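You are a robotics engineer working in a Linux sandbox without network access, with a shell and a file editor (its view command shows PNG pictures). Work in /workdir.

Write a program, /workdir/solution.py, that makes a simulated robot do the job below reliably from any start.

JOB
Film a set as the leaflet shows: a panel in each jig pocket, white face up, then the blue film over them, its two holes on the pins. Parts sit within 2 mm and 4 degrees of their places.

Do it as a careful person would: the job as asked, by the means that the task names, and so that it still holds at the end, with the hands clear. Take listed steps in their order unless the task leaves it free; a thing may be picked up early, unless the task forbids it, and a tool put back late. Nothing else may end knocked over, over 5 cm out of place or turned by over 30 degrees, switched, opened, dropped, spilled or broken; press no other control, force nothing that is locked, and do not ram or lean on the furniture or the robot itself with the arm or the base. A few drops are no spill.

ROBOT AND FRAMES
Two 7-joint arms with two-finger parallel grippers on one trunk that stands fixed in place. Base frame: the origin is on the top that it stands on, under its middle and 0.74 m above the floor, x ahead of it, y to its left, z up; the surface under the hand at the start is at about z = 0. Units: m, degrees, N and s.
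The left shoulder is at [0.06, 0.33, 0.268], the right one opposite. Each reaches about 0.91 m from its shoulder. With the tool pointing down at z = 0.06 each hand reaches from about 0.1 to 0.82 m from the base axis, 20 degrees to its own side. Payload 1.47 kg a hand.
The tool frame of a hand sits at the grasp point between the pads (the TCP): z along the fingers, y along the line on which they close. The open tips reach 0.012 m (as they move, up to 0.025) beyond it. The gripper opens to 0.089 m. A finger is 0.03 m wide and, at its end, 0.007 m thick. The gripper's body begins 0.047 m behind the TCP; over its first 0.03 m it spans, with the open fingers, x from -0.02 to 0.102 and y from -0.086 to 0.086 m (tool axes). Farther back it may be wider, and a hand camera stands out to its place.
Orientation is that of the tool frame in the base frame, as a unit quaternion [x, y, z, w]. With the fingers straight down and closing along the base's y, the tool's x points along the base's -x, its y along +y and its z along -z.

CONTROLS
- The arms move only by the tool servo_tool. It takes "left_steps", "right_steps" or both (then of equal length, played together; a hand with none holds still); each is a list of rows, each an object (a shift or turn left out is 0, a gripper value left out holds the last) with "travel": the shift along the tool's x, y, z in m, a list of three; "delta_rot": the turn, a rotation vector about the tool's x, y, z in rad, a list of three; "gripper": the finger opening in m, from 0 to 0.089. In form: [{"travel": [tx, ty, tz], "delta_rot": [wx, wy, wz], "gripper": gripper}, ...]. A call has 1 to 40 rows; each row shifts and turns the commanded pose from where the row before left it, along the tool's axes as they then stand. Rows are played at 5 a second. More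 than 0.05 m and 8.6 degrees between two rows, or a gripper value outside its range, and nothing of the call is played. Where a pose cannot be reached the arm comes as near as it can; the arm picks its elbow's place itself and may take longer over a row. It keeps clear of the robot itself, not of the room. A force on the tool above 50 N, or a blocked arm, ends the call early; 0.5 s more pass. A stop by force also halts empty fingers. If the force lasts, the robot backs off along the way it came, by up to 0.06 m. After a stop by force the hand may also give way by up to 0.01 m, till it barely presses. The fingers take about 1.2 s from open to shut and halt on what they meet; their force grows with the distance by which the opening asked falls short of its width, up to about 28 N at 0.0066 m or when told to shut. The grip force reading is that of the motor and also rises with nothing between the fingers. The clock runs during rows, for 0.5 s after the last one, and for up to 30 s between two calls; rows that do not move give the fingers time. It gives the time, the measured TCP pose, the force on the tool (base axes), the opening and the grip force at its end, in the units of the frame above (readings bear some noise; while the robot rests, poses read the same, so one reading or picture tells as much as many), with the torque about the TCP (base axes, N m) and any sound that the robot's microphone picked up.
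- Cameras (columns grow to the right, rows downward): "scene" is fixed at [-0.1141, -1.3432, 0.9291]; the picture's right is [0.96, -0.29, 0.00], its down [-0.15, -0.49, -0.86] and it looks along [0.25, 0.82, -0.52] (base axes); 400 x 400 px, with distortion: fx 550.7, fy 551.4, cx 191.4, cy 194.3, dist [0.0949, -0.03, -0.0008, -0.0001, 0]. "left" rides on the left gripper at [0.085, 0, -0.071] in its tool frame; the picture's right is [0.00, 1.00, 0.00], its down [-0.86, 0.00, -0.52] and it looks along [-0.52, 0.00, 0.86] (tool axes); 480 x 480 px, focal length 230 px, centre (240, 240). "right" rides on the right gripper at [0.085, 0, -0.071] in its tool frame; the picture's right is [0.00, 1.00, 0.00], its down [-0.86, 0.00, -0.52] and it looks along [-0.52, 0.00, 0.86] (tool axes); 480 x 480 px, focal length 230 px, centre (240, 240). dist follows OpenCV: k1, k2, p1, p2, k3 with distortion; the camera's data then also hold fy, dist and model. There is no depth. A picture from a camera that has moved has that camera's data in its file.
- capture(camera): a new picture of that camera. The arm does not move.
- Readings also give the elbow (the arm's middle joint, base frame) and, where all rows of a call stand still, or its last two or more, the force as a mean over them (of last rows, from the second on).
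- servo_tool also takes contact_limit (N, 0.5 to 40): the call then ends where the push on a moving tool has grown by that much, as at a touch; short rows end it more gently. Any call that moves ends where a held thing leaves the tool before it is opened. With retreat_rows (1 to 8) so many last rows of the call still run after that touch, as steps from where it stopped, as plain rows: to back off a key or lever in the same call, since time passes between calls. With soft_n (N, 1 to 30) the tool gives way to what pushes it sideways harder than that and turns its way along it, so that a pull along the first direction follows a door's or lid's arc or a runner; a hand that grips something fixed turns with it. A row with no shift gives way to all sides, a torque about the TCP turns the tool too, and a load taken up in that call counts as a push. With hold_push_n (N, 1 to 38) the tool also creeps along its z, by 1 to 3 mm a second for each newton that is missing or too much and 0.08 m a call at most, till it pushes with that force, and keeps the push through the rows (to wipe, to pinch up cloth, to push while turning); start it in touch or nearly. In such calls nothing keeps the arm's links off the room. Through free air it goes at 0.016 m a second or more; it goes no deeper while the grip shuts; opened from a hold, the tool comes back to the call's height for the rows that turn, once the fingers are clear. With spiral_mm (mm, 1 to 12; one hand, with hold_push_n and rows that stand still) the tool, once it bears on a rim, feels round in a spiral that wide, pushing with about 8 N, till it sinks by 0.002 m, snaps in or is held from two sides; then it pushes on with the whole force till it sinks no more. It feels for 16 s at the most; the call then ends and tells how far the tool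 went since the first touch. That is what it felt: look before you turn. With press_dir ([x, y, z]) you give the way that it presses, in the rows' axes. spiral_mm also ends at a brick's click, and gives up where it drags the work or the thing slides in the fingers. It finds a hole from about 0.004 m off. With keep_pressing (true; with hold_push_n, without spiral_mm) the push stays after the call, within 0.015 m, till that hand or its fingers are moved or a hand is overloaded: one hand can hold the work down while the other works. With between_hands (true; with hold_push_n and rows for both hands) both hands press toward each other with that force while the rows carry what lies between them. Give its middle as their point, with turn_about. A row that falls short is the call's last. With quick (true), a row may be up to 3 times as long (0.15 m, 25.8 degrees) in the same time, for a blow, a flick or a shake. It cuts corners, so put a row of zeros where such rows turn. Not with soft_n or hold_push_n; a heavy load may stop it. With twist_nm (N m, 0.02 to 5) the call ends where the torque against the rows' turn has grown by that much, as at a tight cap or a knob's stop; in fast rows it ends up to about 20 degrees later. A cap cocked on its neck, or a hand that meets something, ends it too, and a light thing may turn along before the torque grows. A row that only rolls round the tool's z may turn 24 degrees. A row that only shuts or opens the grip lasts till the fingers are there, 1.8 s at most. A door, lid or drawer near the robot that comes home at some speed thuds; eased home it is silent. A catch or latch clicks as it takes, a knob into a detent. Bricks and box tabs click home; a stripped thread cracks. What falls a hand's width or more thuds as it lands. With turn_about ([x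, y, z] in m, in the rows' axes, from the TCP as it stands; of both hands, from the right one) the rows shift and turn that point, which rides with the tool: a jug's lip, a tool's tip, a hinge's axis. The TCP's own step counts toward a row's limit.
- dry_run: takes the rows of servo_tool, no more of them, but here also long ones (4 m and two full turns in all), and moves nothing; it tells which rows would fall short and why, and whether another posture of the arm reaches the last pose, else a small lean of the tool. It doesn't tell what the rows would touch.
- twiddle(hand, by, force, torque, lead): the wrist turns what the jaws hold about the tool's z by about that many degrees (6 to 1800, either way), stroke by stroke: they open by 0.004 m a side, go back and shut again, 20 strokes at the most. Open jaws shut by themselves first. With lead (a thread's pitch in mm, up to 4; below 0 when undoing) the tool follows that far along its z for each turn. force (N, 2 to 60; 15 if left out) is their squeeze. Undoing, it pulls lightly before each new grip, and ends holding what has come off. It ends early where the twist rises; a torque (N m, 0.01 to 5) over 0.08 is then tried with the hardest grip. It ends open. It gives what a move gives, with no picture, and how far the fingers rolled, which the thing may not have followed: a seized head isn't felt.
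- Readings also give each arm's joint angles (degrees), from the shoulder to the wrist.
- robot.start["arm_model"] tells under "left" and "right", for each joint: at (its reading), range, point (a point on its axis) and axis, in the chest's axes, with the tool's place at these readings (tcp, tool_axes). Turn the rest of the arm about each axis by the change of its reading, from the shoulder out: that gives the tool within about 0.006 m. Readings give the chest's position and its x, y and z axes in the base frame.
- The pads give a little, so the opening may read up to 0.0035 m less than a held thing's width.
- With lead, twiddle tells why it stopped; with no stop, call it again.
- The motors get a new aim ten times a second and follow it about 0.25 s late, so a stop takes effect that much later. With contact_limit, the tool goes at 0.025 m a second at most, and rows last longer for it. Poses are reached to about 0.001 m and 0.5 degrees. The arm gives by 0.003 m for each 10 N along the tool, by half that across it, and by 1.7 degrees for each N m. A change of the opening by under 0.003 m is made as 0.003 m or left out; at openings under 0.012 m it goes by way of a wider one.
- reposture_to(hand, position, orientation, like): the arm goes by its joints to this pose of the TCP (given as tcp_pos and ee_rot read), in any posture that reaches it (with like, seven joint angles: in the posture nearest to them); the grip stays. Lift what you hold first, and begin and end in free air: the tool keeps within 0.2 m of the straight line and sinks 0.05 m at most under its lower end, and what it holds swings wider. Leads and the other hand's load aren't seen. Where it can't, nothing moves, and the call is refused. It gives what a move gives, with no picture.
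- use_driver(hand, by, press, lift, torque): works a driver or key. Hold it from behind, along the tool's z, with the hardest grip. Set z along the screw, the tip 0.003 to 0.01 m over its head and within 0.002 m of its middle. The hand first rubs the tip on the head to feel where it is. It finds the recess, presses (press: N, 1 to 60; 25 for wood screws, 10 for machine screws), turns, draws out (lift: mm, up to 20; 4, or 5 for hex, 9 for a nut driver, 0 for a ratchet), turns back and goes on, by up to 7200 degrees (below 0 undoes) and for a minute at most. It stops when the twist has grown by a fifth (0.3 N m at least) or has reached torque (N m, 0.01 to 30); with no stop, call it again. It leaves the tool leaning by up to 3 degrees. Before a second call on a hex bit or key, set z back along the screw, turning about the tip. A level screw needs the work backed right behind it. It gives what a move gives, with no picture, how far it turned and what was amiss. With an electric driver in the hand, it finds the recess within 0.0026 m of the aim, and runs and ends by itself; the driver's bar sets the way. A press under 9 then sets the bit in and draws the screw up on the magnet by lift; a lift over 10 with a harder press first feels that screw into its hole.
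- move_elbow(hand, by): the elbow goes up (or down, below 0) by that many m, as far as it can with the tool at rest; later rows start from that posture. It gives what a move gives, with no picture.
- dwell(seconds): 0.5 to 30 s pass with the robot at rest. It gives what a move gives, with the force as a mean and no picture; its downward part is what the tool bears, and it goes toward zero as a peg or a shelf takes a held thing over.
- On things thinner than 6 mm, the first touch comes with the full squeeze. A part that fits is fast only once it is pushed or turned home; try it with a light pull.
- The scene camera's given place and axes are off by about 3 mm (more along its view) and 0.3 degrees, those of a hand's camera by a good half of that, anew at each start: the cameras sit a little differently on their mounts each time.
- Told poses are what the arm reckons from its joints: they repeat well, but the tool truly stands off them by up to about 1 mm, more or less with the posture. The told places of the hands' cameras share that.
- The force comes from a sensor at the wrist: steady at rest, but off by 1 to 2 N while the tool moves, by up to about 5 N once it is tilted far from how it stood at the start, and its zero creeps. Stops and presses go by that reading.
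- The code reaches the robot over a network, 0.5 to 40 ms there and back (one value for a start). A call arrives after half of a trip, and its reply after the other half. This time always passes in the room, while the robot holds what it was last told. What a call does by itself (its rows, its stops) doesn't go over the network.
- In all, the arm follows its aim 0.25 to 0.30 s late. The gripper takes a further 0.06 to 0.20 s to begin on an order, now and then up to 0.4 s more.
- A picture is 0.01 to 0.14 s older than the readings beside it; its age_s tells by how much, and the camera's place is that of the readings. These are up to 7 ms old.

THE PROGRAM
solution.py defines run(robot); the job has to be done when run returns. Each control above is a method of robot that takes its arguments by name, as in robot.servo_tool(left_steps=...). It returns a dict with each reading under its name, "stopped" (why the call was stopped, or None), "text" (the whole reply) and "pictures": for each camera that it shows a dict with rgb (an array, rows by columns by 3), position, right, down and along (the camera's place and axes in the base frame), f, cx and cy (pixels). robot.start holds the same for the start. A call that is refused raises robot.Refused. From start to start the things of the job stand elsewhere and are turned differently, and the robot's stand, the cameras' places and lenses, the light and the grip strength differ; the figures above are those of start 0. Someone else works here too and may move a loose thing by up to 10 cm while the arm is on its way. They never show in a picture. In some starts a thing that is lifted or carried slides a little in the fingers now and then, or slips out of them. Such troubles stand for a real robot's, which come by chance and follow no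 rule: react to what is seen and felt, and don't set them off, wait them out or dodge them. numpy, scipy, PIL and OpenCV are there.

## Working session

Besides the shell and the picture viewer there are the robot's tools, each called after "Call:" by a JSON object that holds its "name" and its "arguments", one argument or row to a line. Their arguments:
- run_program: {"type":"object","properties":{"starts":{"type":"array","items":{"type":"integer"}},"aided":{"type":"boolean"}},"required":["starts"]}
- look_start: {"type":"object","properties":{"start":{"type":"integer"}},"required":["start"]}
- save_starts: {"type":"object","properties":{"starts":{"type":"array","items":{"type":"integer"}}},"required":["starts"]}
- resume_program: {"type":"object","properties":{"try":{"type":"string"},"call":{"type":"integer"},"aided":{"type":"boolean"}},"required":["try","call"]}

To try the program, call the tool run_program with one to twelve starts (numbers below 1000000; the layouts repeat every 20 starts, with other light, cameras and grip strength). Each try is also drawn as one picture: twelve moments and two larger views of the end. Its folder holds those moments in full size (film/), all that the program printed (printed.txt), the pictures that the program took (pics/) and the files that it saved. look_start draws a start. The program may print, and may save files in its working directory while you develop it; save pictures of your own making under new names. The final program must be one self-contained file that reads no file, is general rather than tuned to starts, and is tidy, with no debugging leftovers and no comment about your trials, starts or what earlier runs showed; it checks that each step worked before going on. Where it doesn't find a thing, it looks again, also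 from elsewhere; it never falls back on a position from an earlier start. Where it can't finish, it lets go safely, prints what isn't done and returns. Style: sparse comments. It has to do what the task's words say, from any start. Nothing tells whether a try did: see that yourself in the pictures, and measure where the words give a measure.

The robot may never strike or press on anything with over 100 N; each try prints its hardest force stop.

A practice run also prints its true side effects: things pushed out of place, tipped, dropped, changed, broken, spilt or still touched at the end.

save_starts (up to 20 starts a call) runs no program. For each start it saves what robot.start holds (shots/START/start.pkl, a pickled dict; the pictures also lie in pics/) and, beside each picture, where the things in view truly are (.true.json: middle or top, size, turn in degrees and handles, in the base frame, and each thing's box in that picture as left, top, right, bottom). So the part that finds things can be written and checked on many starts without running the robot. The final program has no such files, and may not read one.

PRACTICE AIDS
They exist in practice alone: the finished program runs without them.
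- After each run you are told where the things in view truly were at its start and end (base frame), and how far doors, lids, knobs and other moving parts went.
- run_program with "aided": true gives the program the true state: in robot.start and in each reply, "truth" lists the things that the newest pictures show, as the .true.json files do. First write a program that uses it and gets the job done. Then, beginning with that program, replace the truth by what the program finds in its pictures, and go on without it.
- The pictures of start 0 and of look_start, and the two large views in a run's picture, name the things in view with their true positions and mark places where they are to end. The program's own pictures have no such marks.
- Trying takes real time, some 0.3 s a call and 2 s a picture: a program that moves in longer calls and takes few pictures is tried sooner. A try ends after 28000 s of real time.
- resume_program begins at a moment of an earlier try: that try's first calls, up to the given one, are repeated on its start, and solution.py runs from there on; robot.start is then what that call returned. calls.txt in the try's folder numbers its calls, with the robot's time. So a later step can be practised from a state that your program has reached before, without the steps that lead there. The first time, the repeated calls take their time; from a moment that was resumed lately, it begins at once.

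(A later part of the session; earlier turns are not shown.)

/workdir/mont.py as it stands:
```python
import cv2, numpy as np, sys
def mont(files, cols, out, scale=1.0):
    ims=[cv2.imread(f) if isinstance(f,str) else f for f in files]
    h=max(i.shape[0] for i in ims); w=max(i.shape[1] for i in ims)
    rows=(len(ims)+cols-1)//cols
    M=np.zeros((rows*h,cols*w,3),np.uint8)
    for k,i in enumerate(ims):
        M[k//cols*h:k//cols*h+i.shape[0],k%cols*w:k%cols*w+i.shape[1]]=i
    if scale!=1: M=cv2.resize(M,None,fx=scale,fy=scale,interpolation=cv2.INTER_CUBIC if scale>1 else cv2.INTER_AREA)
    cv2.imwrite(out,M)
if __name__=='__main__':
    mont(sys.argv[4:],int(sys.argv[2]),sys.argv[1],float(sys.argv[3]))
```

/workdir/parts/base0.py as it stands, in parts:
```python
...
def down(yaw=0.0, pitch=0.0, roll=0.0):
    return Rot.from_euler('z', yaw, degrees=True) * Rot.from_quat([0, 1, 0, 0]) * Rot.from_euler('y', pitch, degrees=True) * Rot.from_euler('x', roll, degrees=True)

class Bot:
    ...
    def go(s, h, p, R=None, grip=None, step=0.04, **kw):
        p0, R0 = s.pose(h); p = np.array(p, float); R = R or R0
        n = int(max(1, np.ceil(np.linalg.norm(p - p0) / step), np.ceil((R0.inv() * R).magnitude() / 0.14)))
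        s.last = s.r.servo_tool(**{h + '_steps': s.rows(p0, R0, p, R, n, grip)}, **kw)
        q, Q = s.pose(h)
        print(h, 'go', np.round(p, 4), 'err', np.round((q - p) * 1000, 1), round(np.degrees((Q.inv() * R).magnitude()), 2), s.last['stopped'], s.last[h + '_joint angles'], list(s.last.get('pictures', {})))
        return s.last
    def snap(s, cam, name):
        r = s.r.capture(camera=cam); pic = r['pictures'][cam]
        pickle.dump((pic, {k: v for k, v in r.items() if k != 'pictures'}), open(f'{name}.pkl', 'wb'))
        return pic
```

View /workdir/v/a.png

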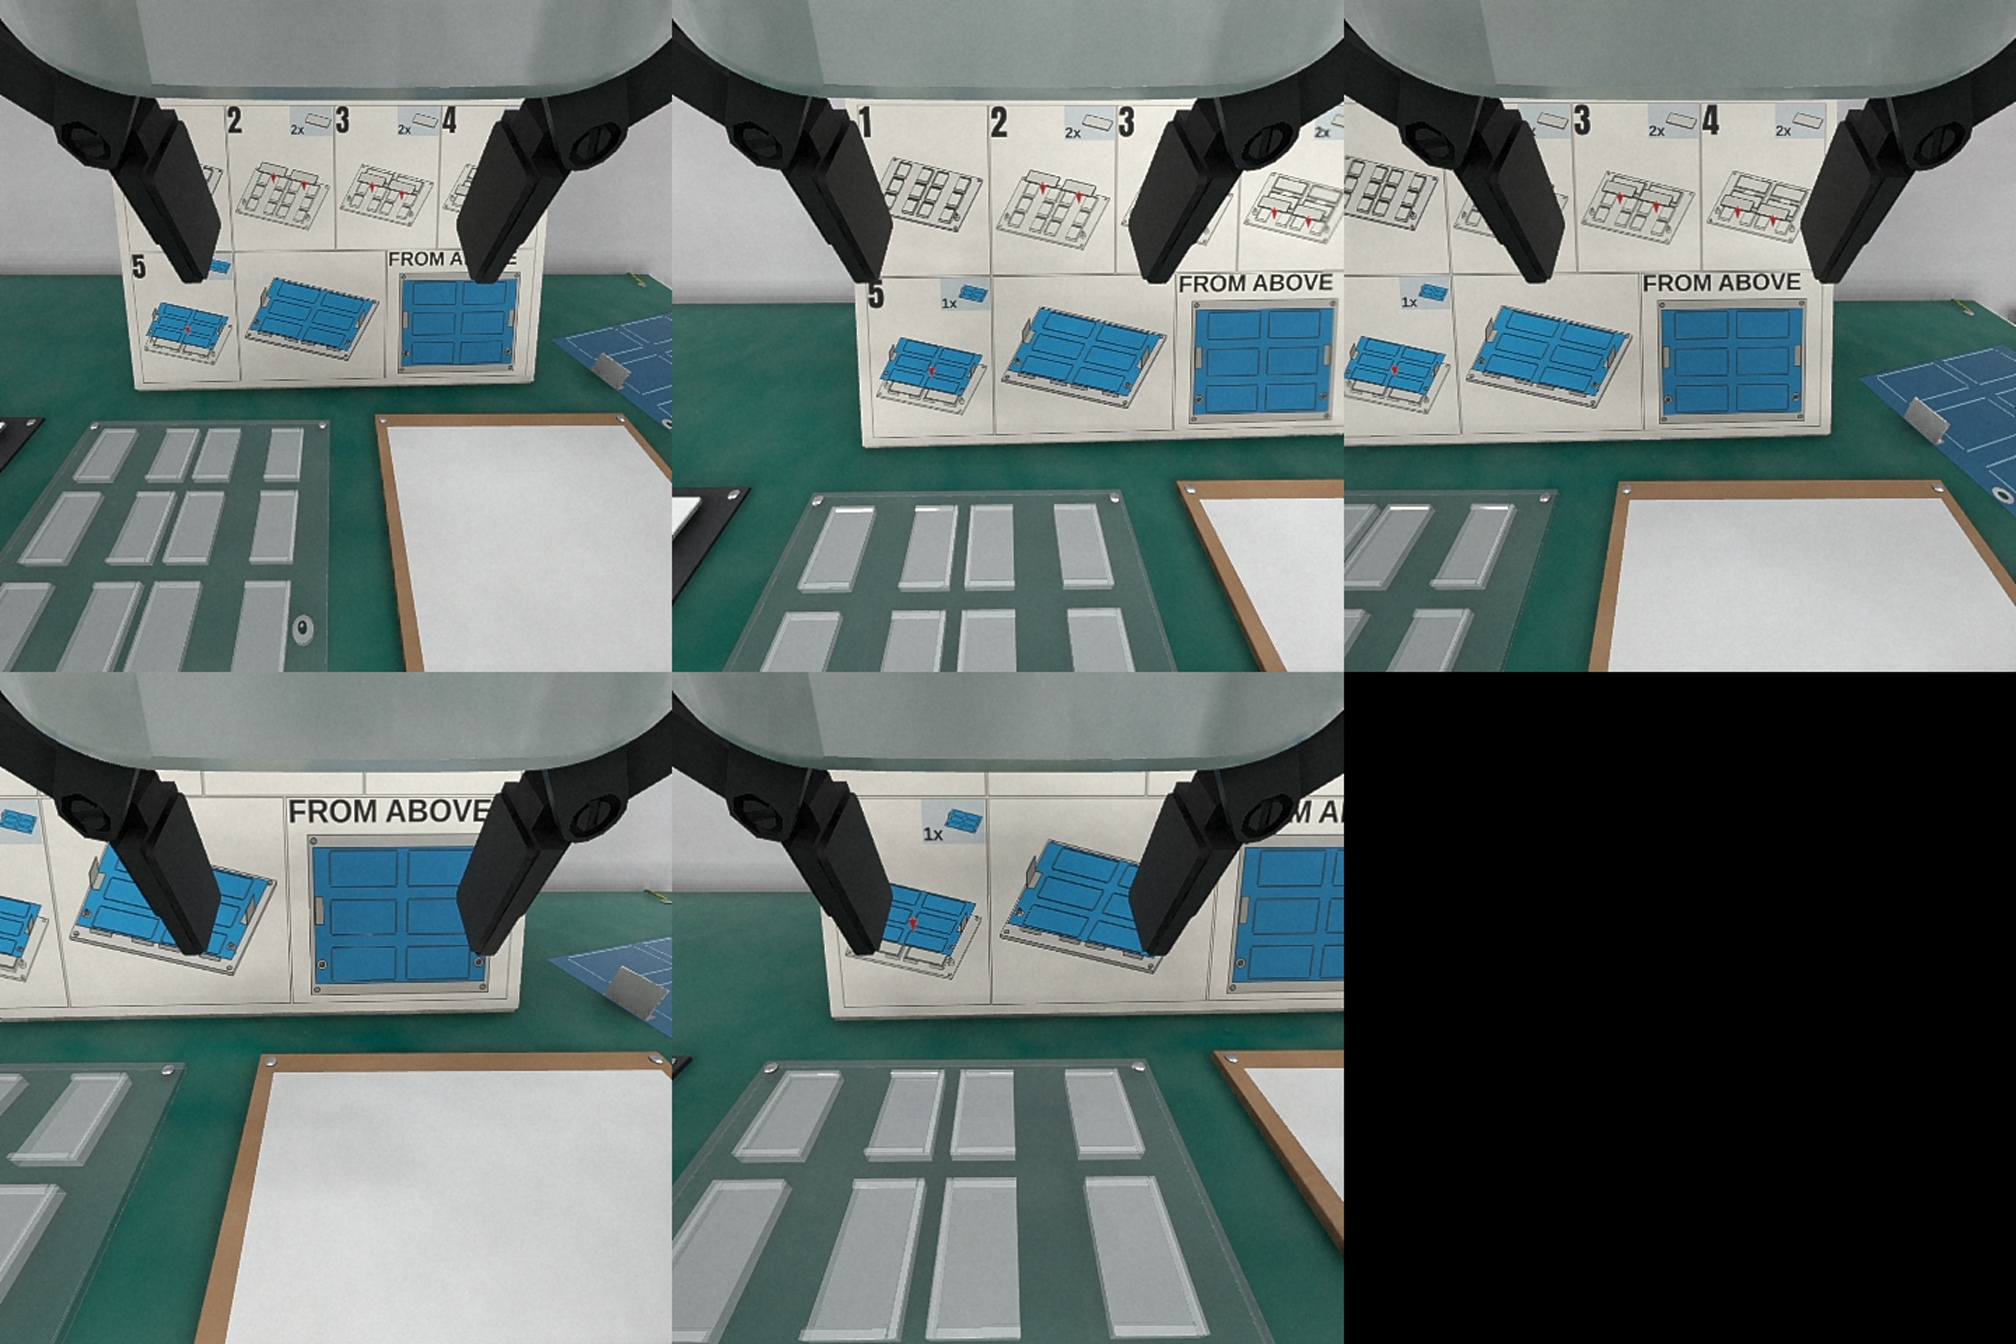

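View /workdir/v/b.png

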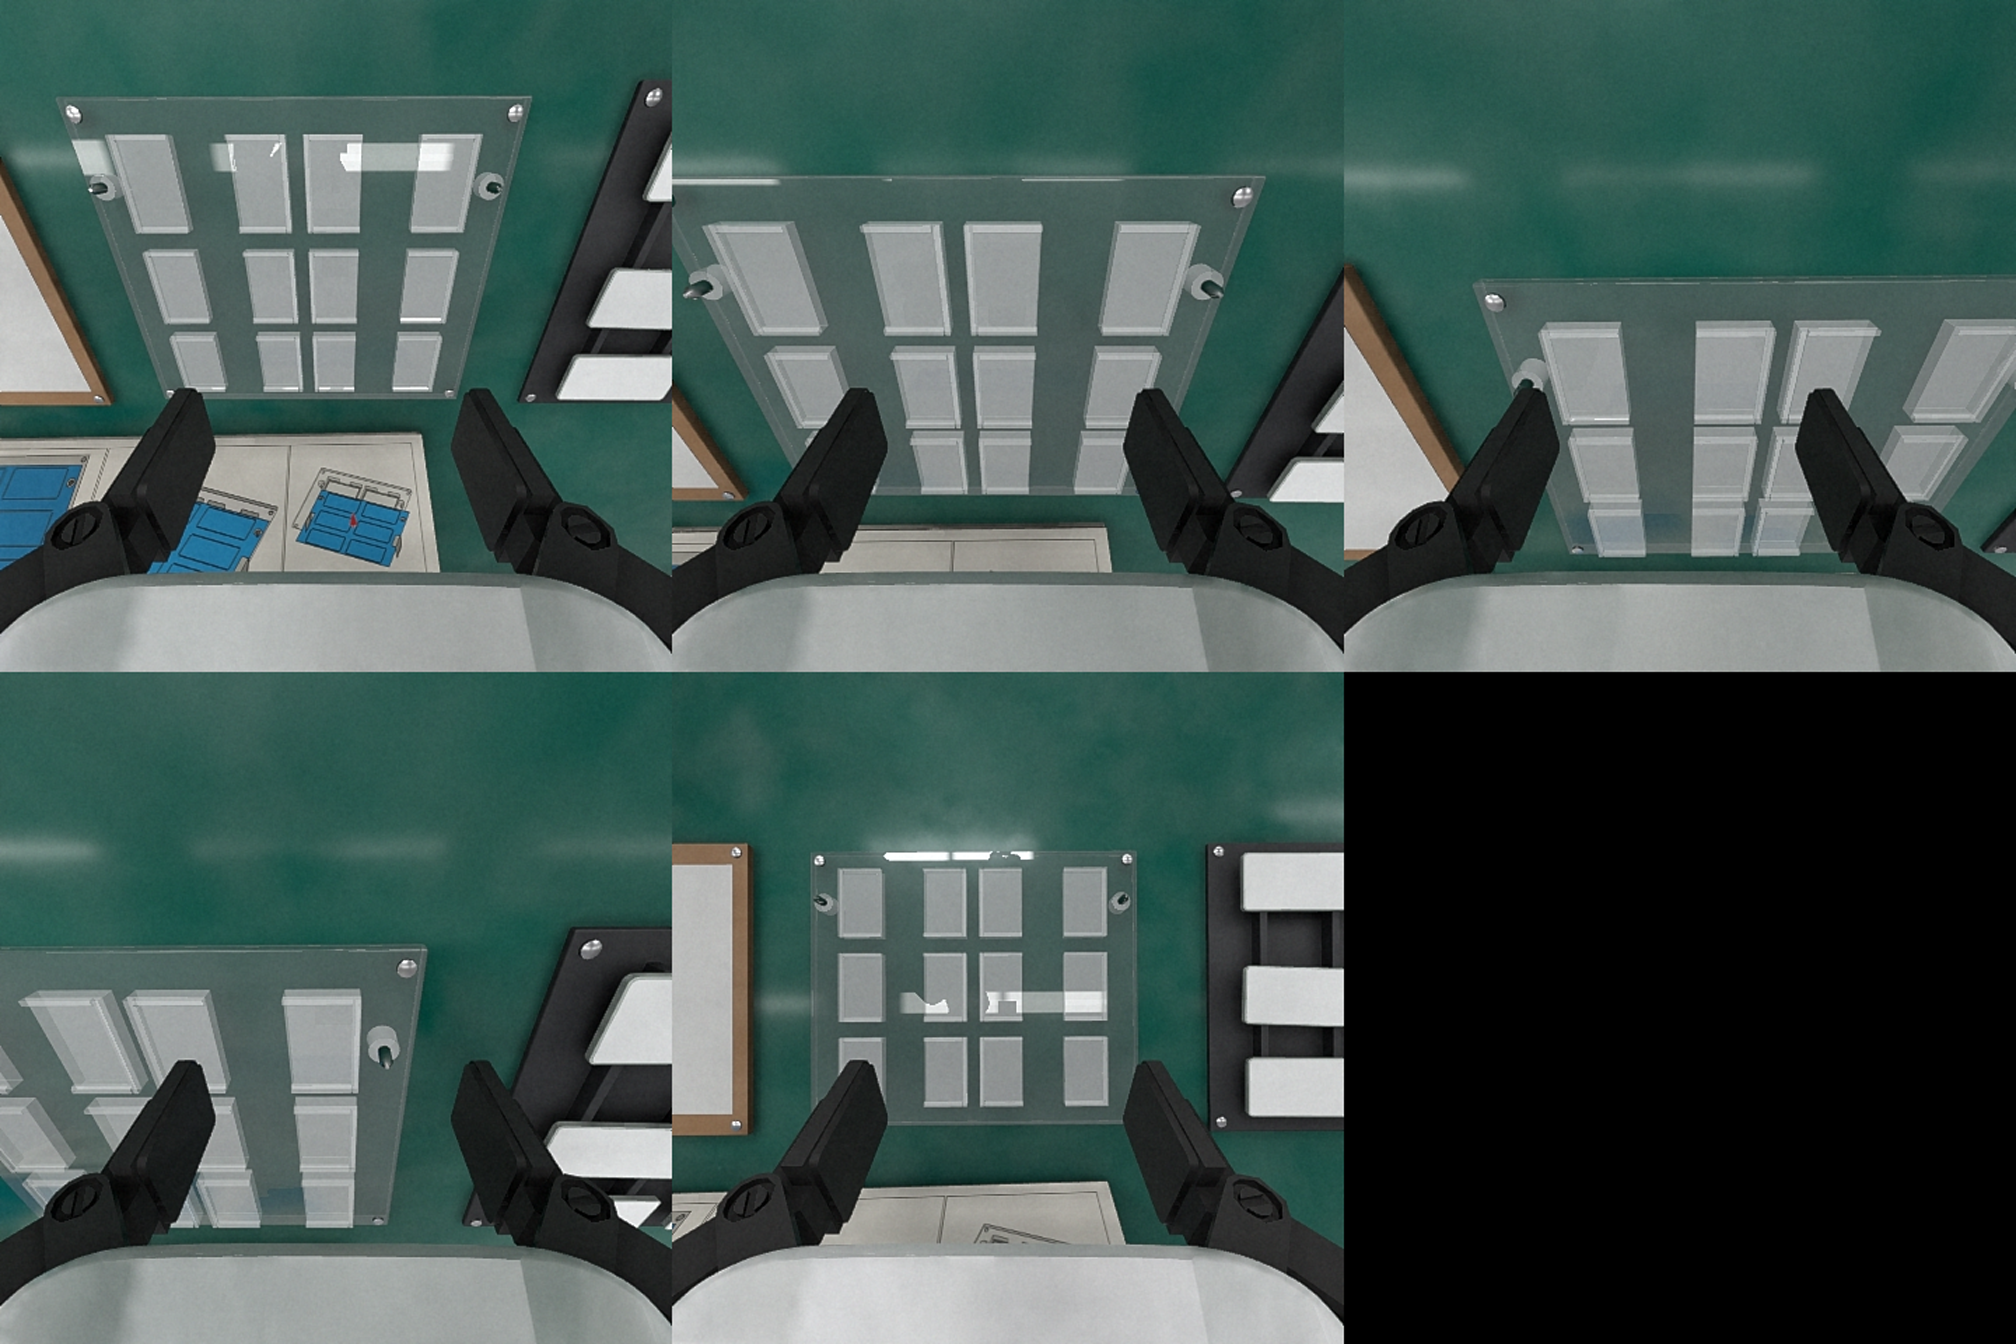

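View /workdir/v/c.png

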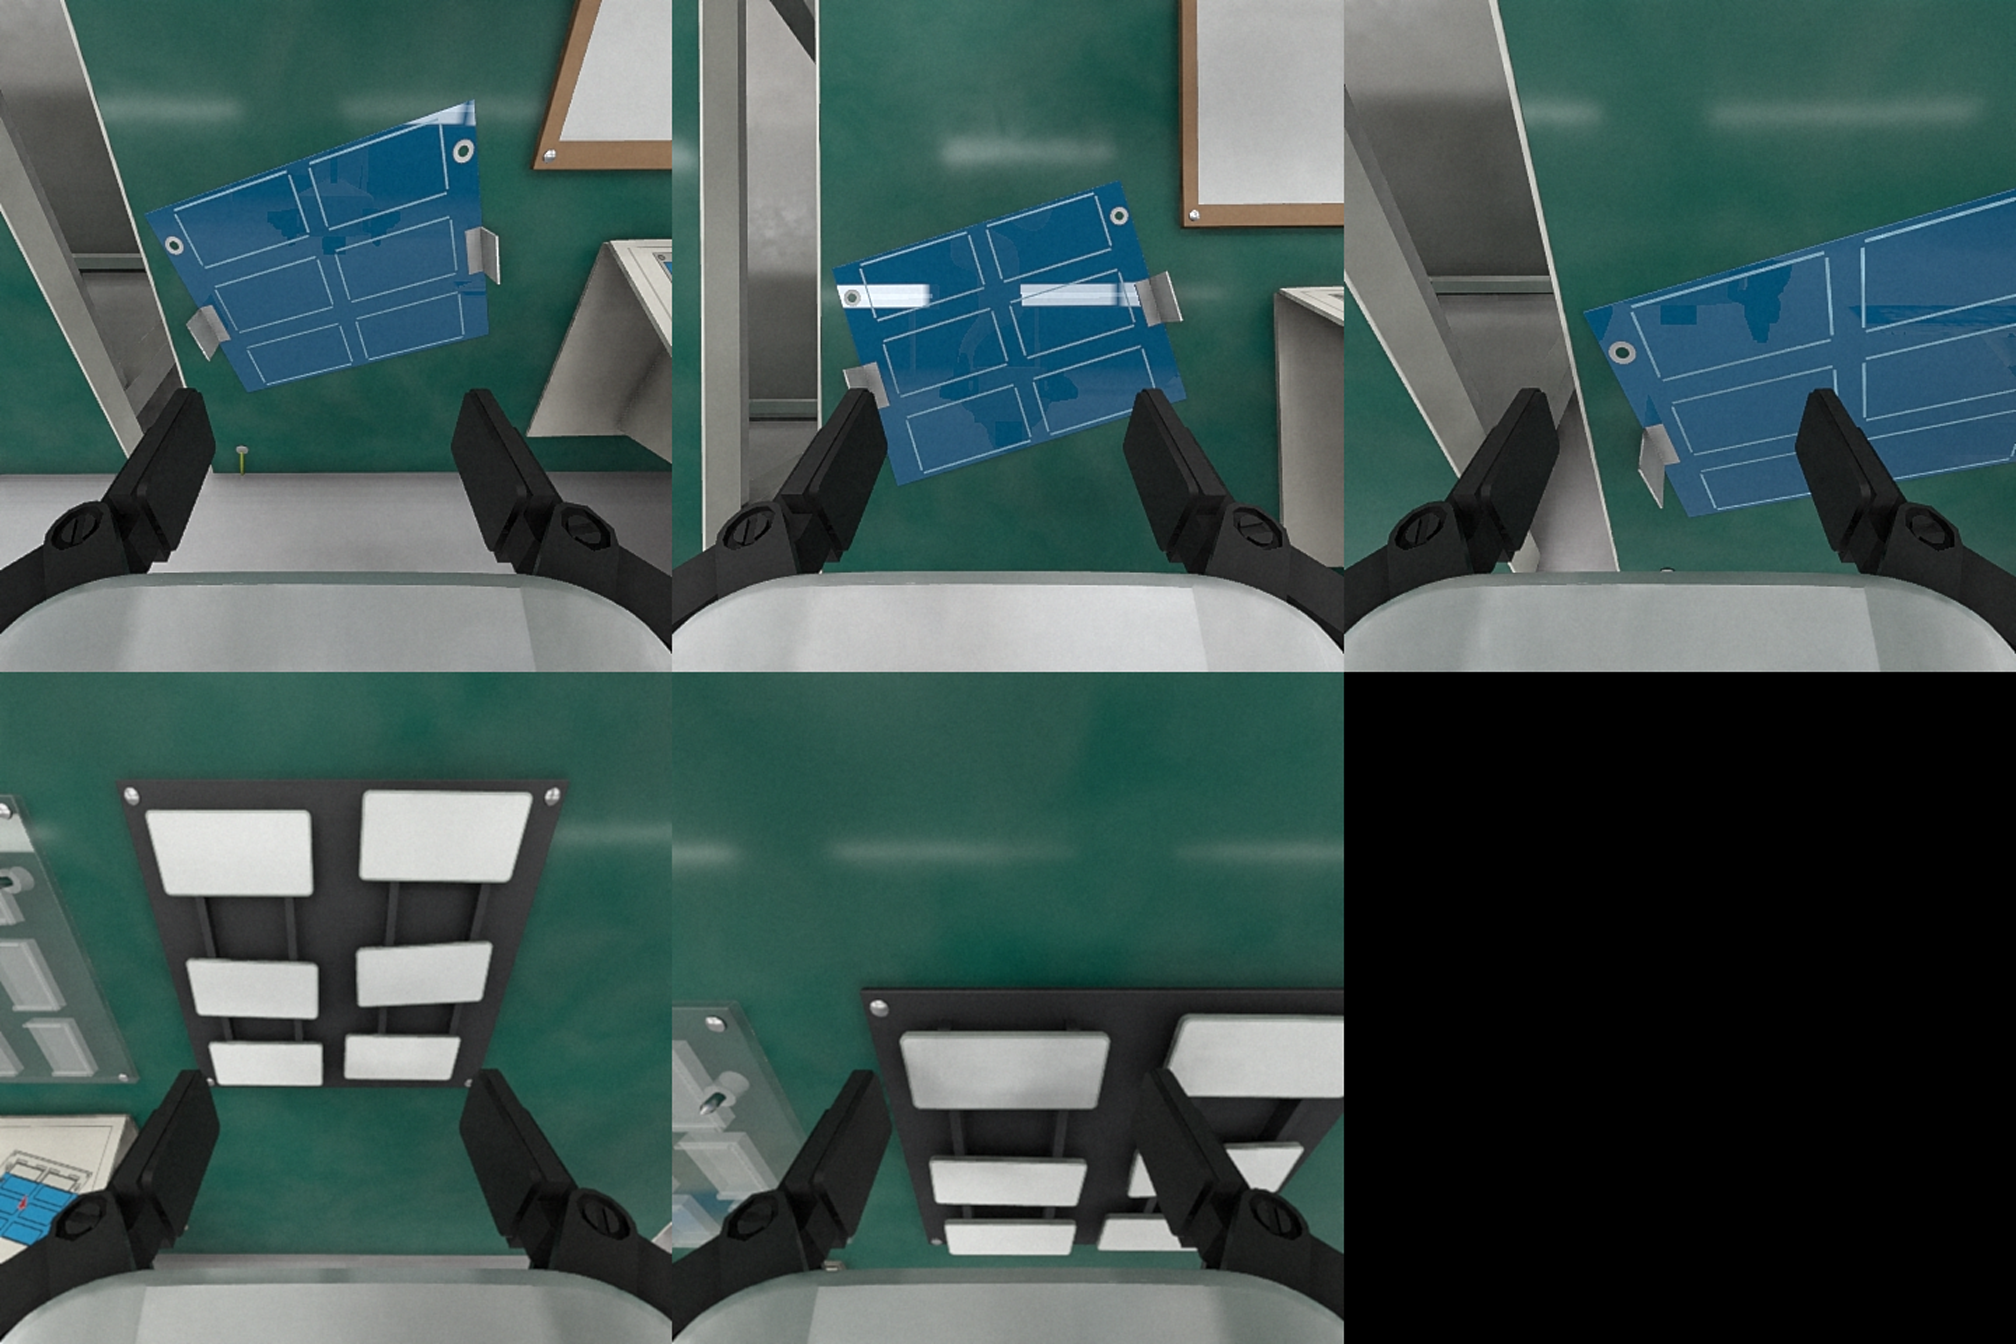

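```bash
cd /workdir; cat > dev.py <<'E'
import pickle,cv2,glob,numpy as np,json
from mont import mont
def L(run,n):
    return pickle.load(open(f'runs/{run}/{n}.pkl','rb'))[0]
def proj(pic,P):
    d=np.asarray(P,float)-pic['position']
    z=d@pic['along']
    return np.stack([pic['cx']+pic['f']*(d@pic['right'])/z,pic['cy']+pic['f']*(d@pic['down'])/z],-1)
def ortho(pic,x0,x1,y0,y1,z,res,grid=0.01):
    xs=np.arange(x1,x0,-res); ys=np.arange(y1,y0,-res)
    X,Y=np.meshgrid(xs,ys,indexing='ij')
    uv=proj(pic,np.stack([X,Y,np.full_like(X,z)],-1)).astype(np.float32)
    im=cv2.remap(np.ascontiguousarray(pic['rgb'][:,:,::-1]),uv[...,0]-.5,uv[...,1]-.5,cv2.INTER_CUBIC)
    if grid:
        for x in np.arange(np.ceil(x0/grid)*grid,x1,grid):
            r=int(round((x1-x)/res)); cv2.line(im,(0,r),(12,r),(0,255,255),1); cv2.putText(im,f'{x*1000:.0f}',(14,r+4),0,.35,(0,255,255))
            for y in np.arange(np.ceil(y0/grid)*grid,y1,grid):
                c=int(round((y1-y)/res)); im[max(r-1,0):r+1,max(c-1,0):c+1]=(0,0,255)
        for y in np.arange(np.ceil(y0/grid)*grid,y1,grid):
            c=int(round((y1-y)/res)); cv2.line(im,(c,0),(c,12),(0,255,255),1); cv2.putText(im,f'{y*1000:.0f}',(c-10,24),0,.35,(0,255,255))
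    return im
E
python3 - <<'E'
from dev import *
r='003_start6'
mont([ortho(L(r,n),0.24,0.46,-0.125,0.125,0.012,0.00025) for n in ['jig0','jig1','jig4','jig3']],2,'v/a.png')
mont([ortho(L(r,n),0.40,0.65,-0.67,-0.40,0.0,0.0003) for n in ['film0','film1']],2,'v/b.png')
c=[L(r,'jig3')['rgb'][200:330,170:320,::-1],L(r,'jig2')['rgb'][190:320,90:240,::-1],L(r,'film2')['rgb'][230:370,160:310,::-1],L(r,'leaf3')['rgb'][190:320,0:150,::-1],L(r,'tray1')['rgb'][220:350,330:480,::-1],L(r,'tray1')['rgb'][240:370,0:150,::-1]]
mont(c,3,'v/c.png',4.4)
E
```

```text
(no output)
```

View /workdir/v/a.png

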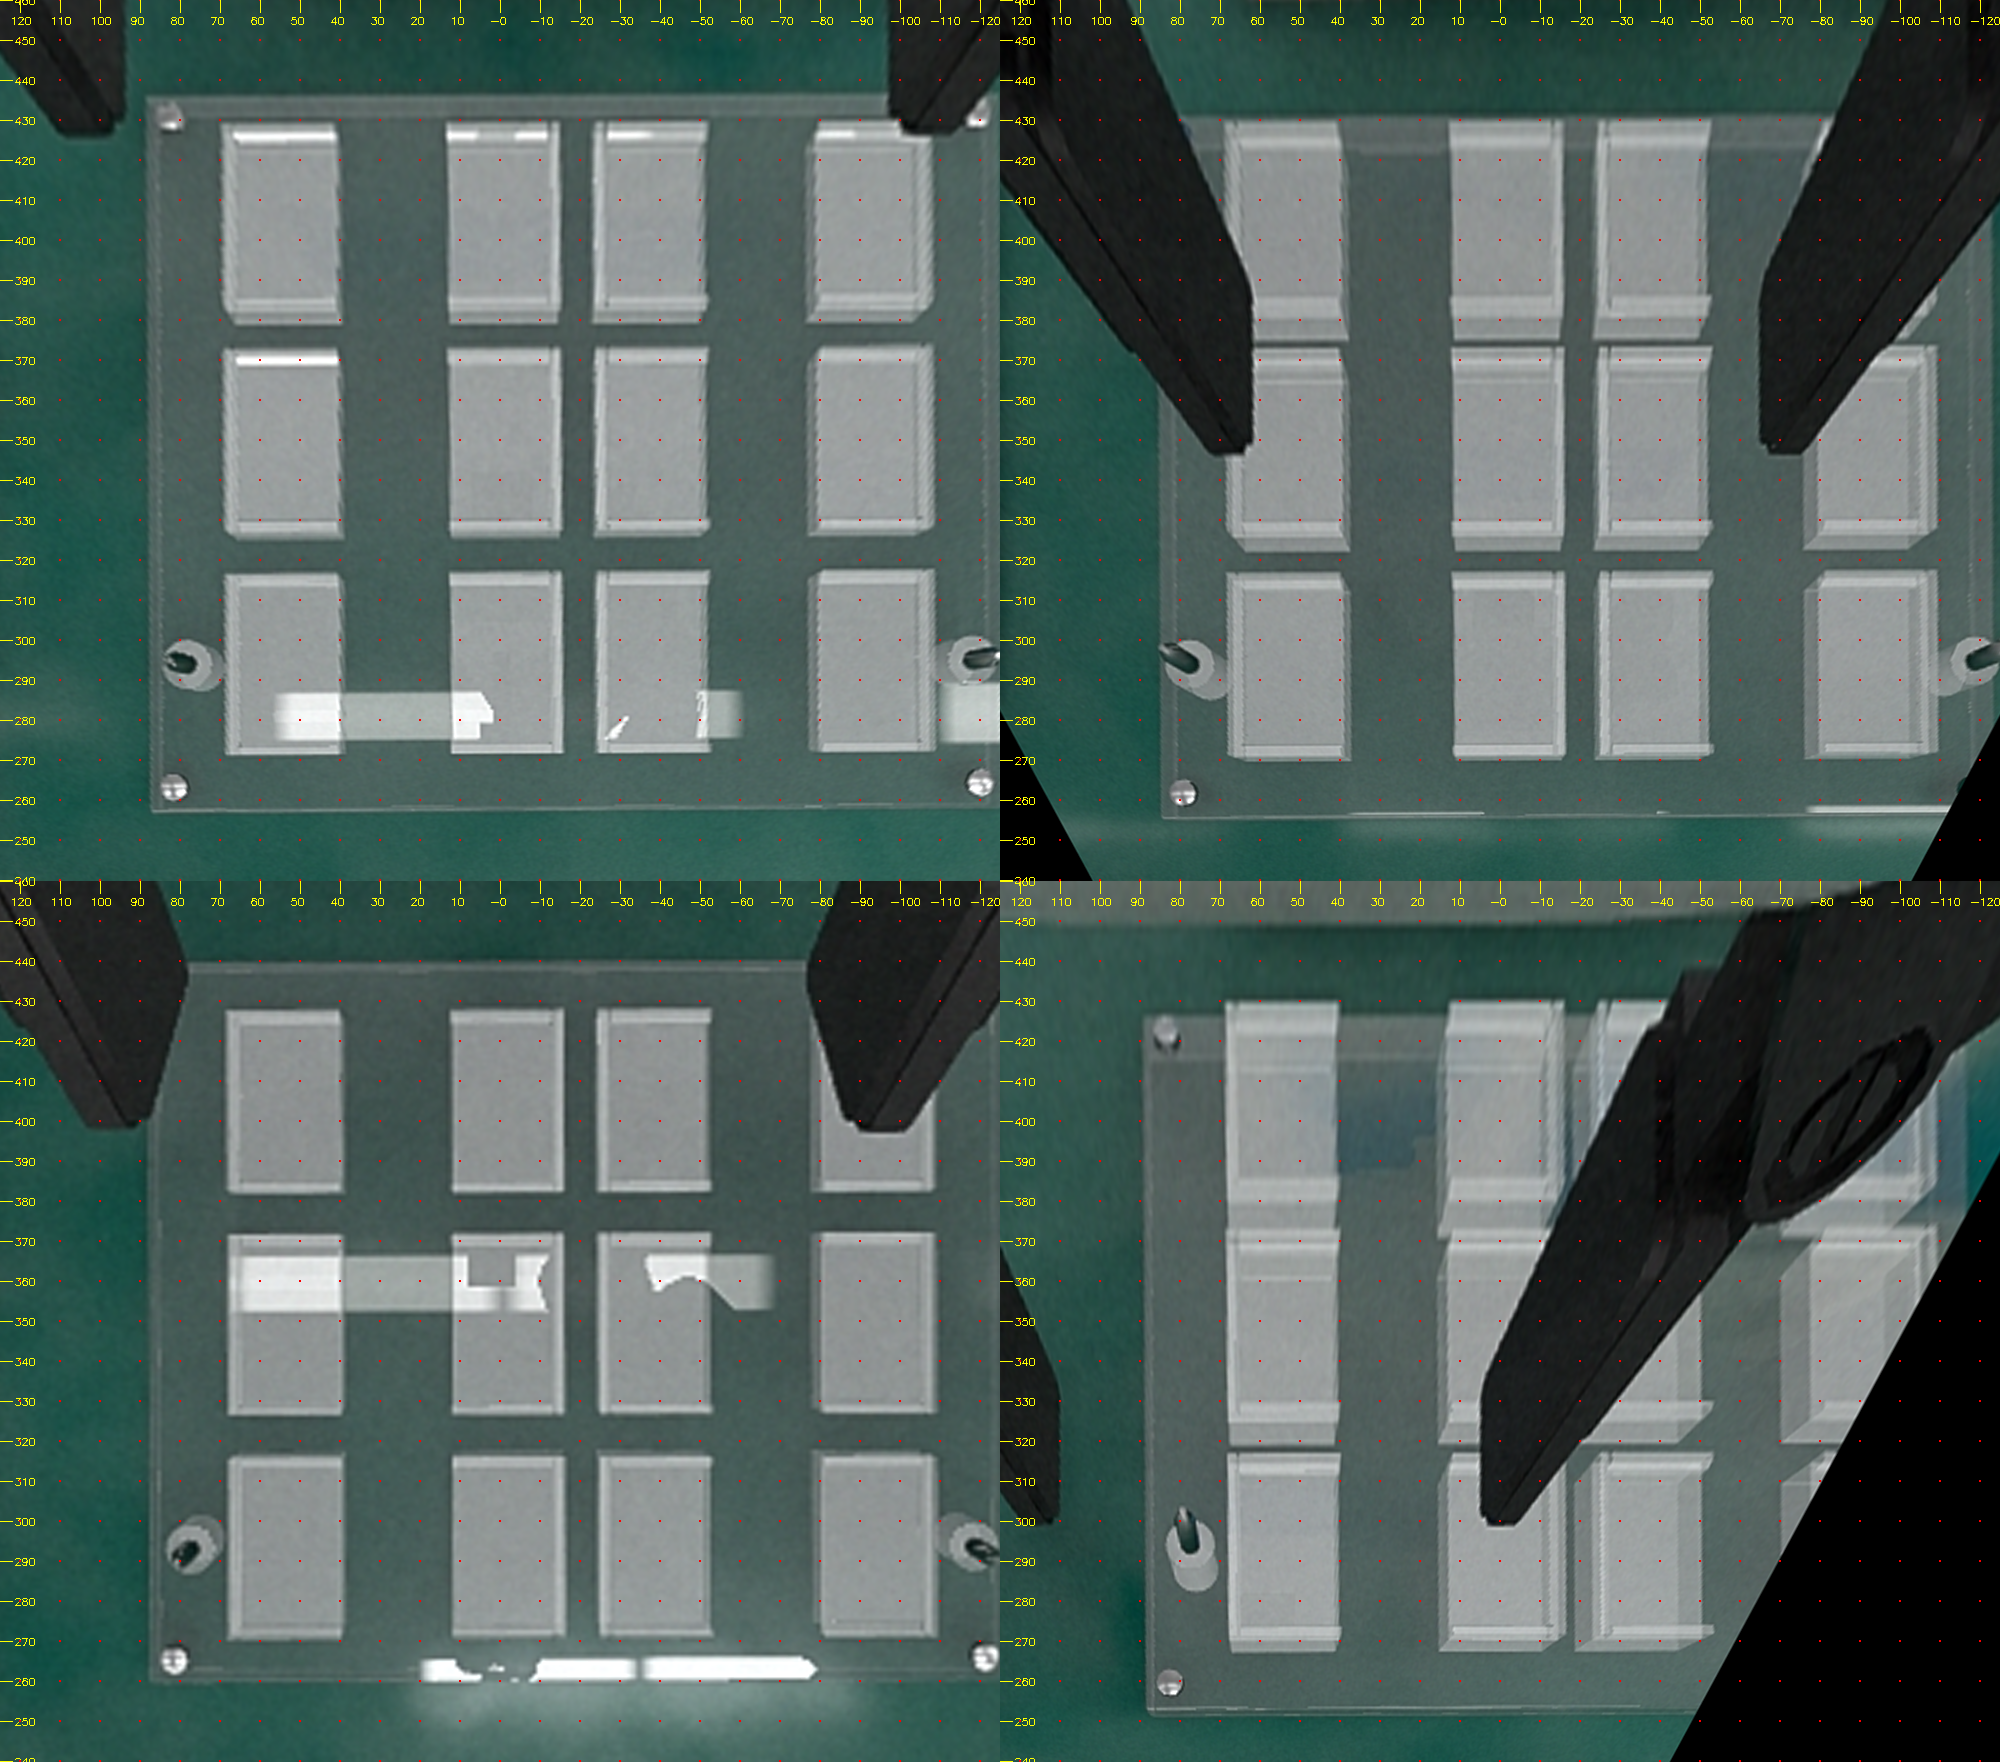

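View /workdir/v/b.png

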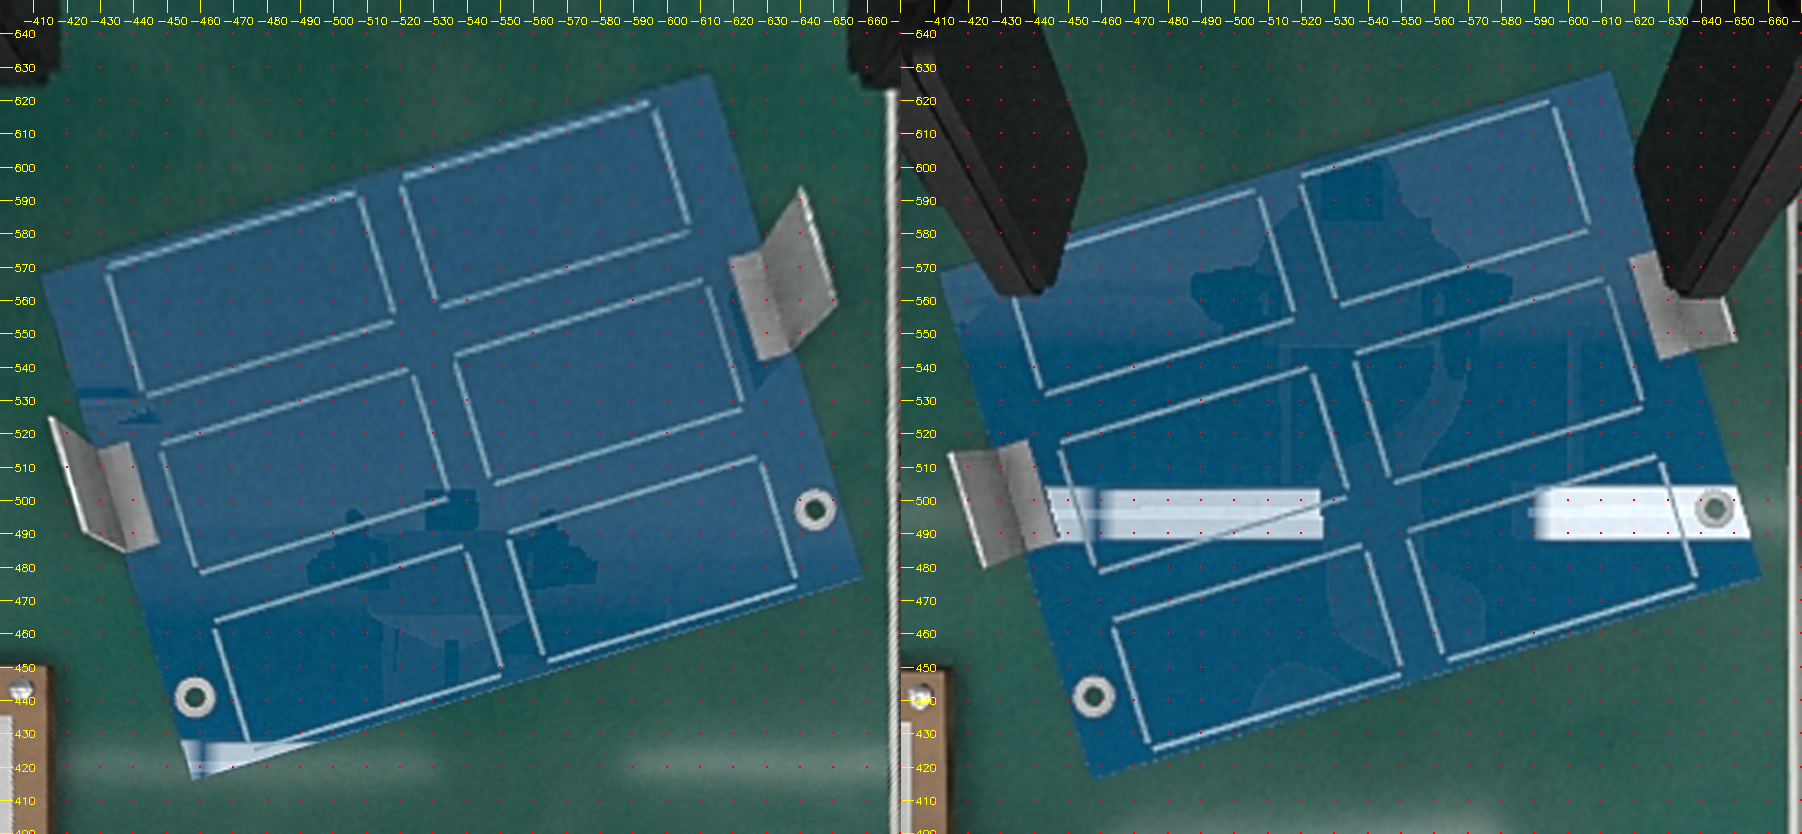

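View /workdir/v/c.png

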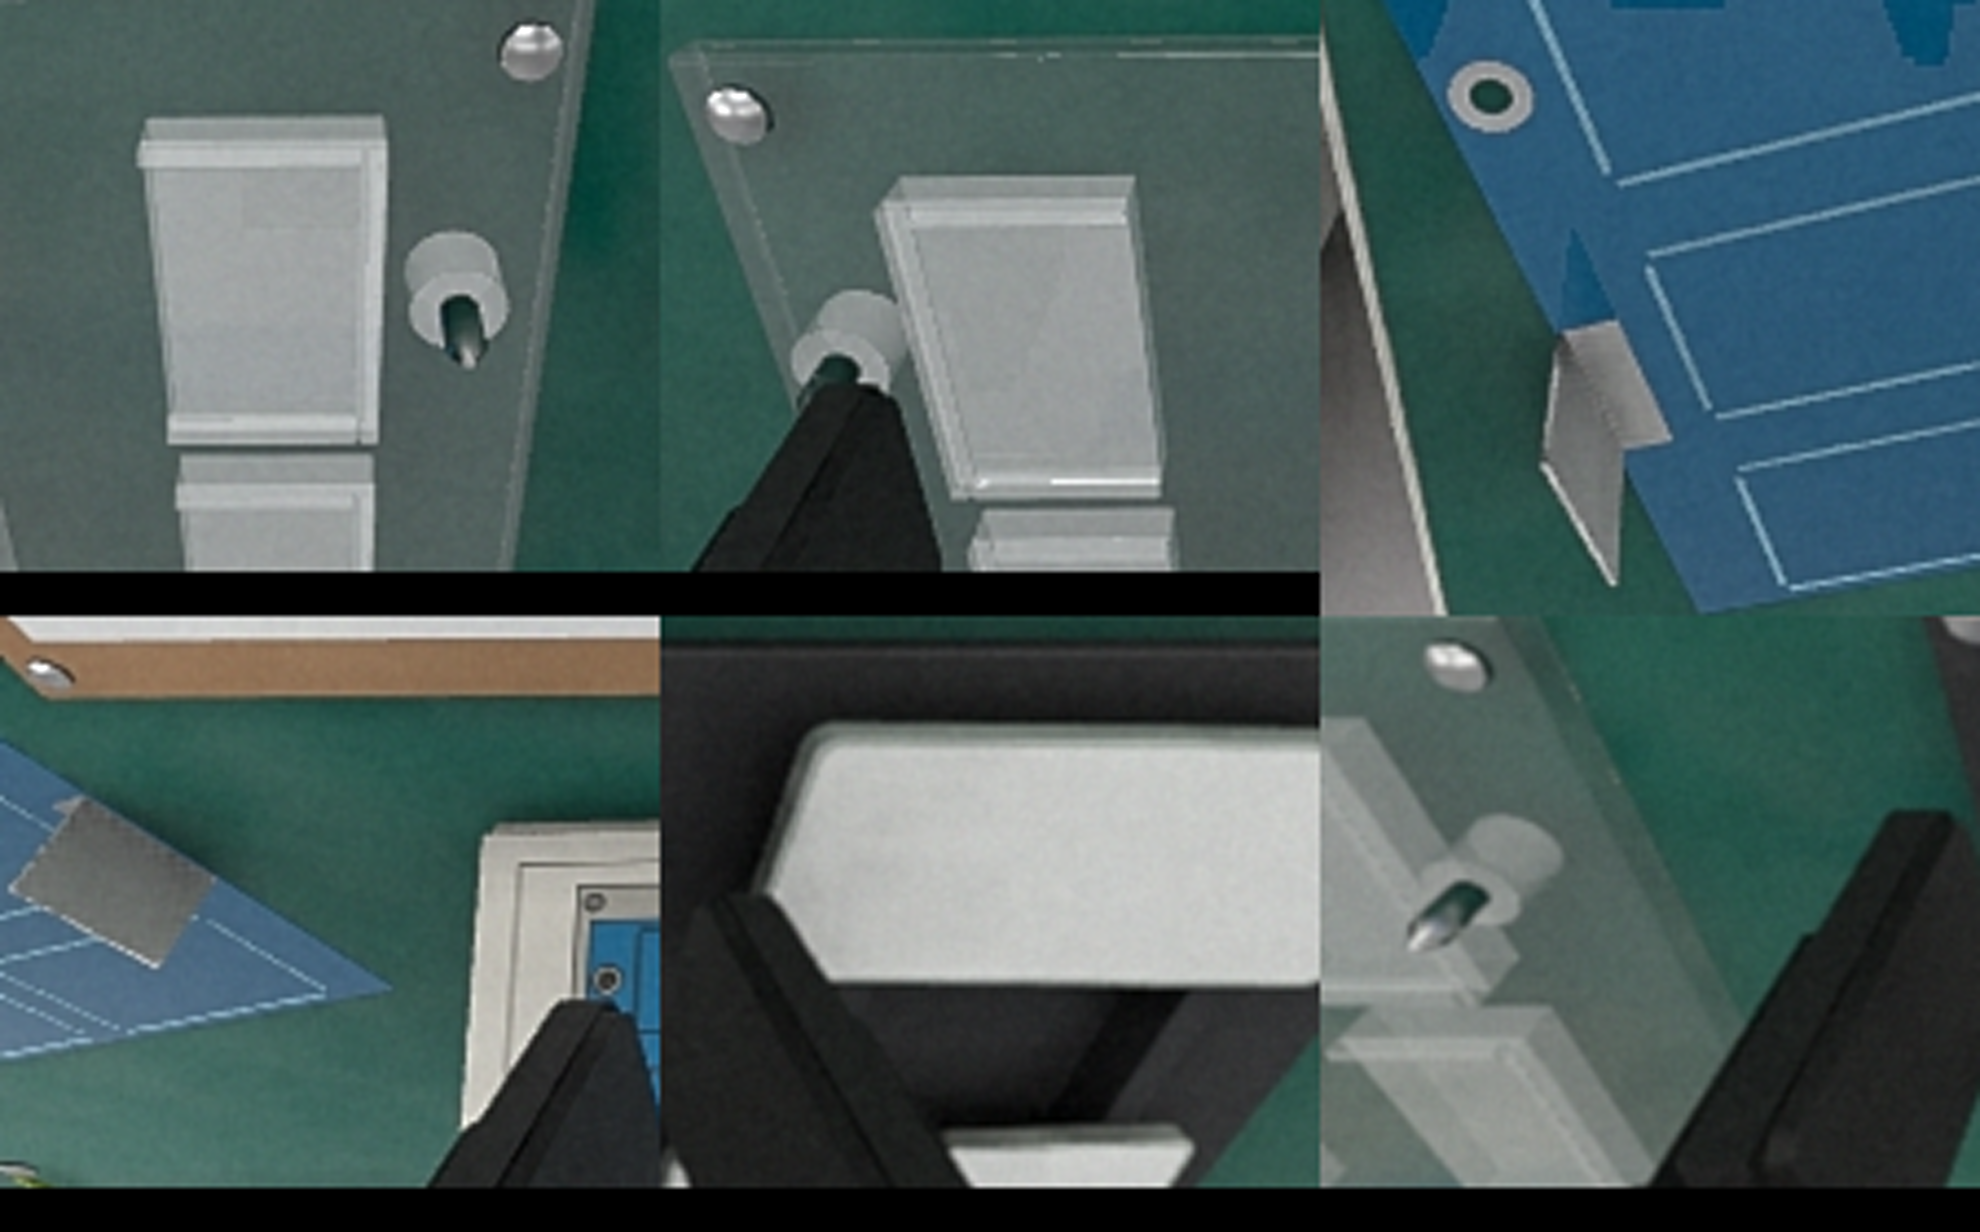

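```bash
cd /workdir; cat parts/base0.py - > solution.py <<'E'

def touch(b, h, name, depth=0.012, step=0.0004):
    n = min(40, int(depth / step))
    b.last = b.r.servo_tool(**{h + '_steps': [{'travel': [0, 0, step]}] * n}, contact_limit=2.0)
    print('TOUCH', name, b.last[h + '_tcp_pos'], b.last[h + '_force'], b.last[h + '_gripper_width'], b.last['stopped'])
    b.last = b.r.dwell(seconds=0.5)
    print('   dwell', b.last[h + '_tcp_pos'], b.last[h + '_force'])

def grip(b, h, w):
    b.last = b.r.servo_tool(**{h + '_steps': [{'gripper': w}, {}]})
    print('grip', w, b.last[h + '_gripper_width'], b.last[h + '_gripper_force'], b.last[h + '_tcp_pos'], b.last['clock'])

def run(robot):
    b = Bot(robot)
    b.go('left', [0.35, 0.4, 0.3], down())
    h = 'right'
    for i in range(4): b.go(h, [0.2, -0.02, 0.05], down())
    for w, z in [(0.089, 0.018), (0.08, 0.022), (0.06, 0.026), (0.04, 0.029), (0.02, 0.03), (0.0, 0.031)]:
        grip(b, h, w)
        b.go(h, [0.2, -0.02, z], down()); b.go(h, [0.2, -0.02, z], down())
        touch(b, h, f'table {w}')
        b.go(h, [0.2, -0.02, 0.05], down())
        b.snap(h, f'w{int(w*1000)}')
    b.go(h, [0.2, -0.02, 0.08], down(90))
    for name, x, y, z in [('floor', 0.35, -0.039, 0.042), ('lip', 0.3775, -0.039, 0.042), ('plate', 0.35, -0.0665, 0.034), ('board', 0.35, -0.27, 0.036), ('tray', 0.35, 0.25, 0.036)][:4]:
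        b.go(h, [x, y, 0.07], down(90))
        b.go(h, [x, y, z], down(90)); b.go(h, [x, y, z], down(90))
        touch(b, h, name)
        b.go(h, [x, y, 0.07], down(90))
    b.go(h, [0.3, -0.1, 0.1], down(0), grip=0.089)
    b.go(h, [0.30, -0.039, 0.05], down(0, -25)); b.snap(h, 'low0')
    b.go(h, [0.34, -0.039, 0.05], down(0, -20)); b.snap(h, 'low1')
    b.go(h, [0.34, -0.039, 0.04], down(0, -10)); b.snap(h, 'low2')
    # film
    b.go(h, [0.35, -0.3, 0.15], down(0), grip=0.04)
    b.go('left', [0.33, 0.05, 0.2], down(-90, -30))
    c = np.array([0.4995, -0.4345])
    b.go(h, [*c, 0.1], down(17)); b.snap(h, 'tab0')
    b.go(h, [*c, 0.034], down(17)); b.go(h, [*c, 0.034], down(17)); b.snap(h, 'tab1')
    grip(b, h, 0.0); b.snap(h, 'tab2')
    for k, z in enumerate([0.06, 0.1, 0.15, 0.2, 0.27]):
        b.go(h, [0.4995 - 0.02 * k, -0.4345, z], down(17), step=0.015); b.snap(h, f'lift{k}'); b.snap('scene', f'lifts{k}'); b.snap('left', f'liftl{k}')
        print(b.last[h + '_force'], b.last[h + '_gripper_width'])
    b.go(h, [0.35, -0.35, 0.27], down(0), step=0.015); b.snap('scene', 'hs'); b.snap('left', 'hl')
    for k in range(5):
        b.go(h, [0.35, -0.35 + 0.04 * (k + 1), 0.27 - 0.046 * (k + 1)], down(0), step=0.015); b.snap('scene', f'lay{k}')
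    grip(b, h, 0.03)
    b.go(h, [0.35, -0.15, 0.15], down(0)); b.snap('scene', 'lay5')
E
```

```text
(no output)
```

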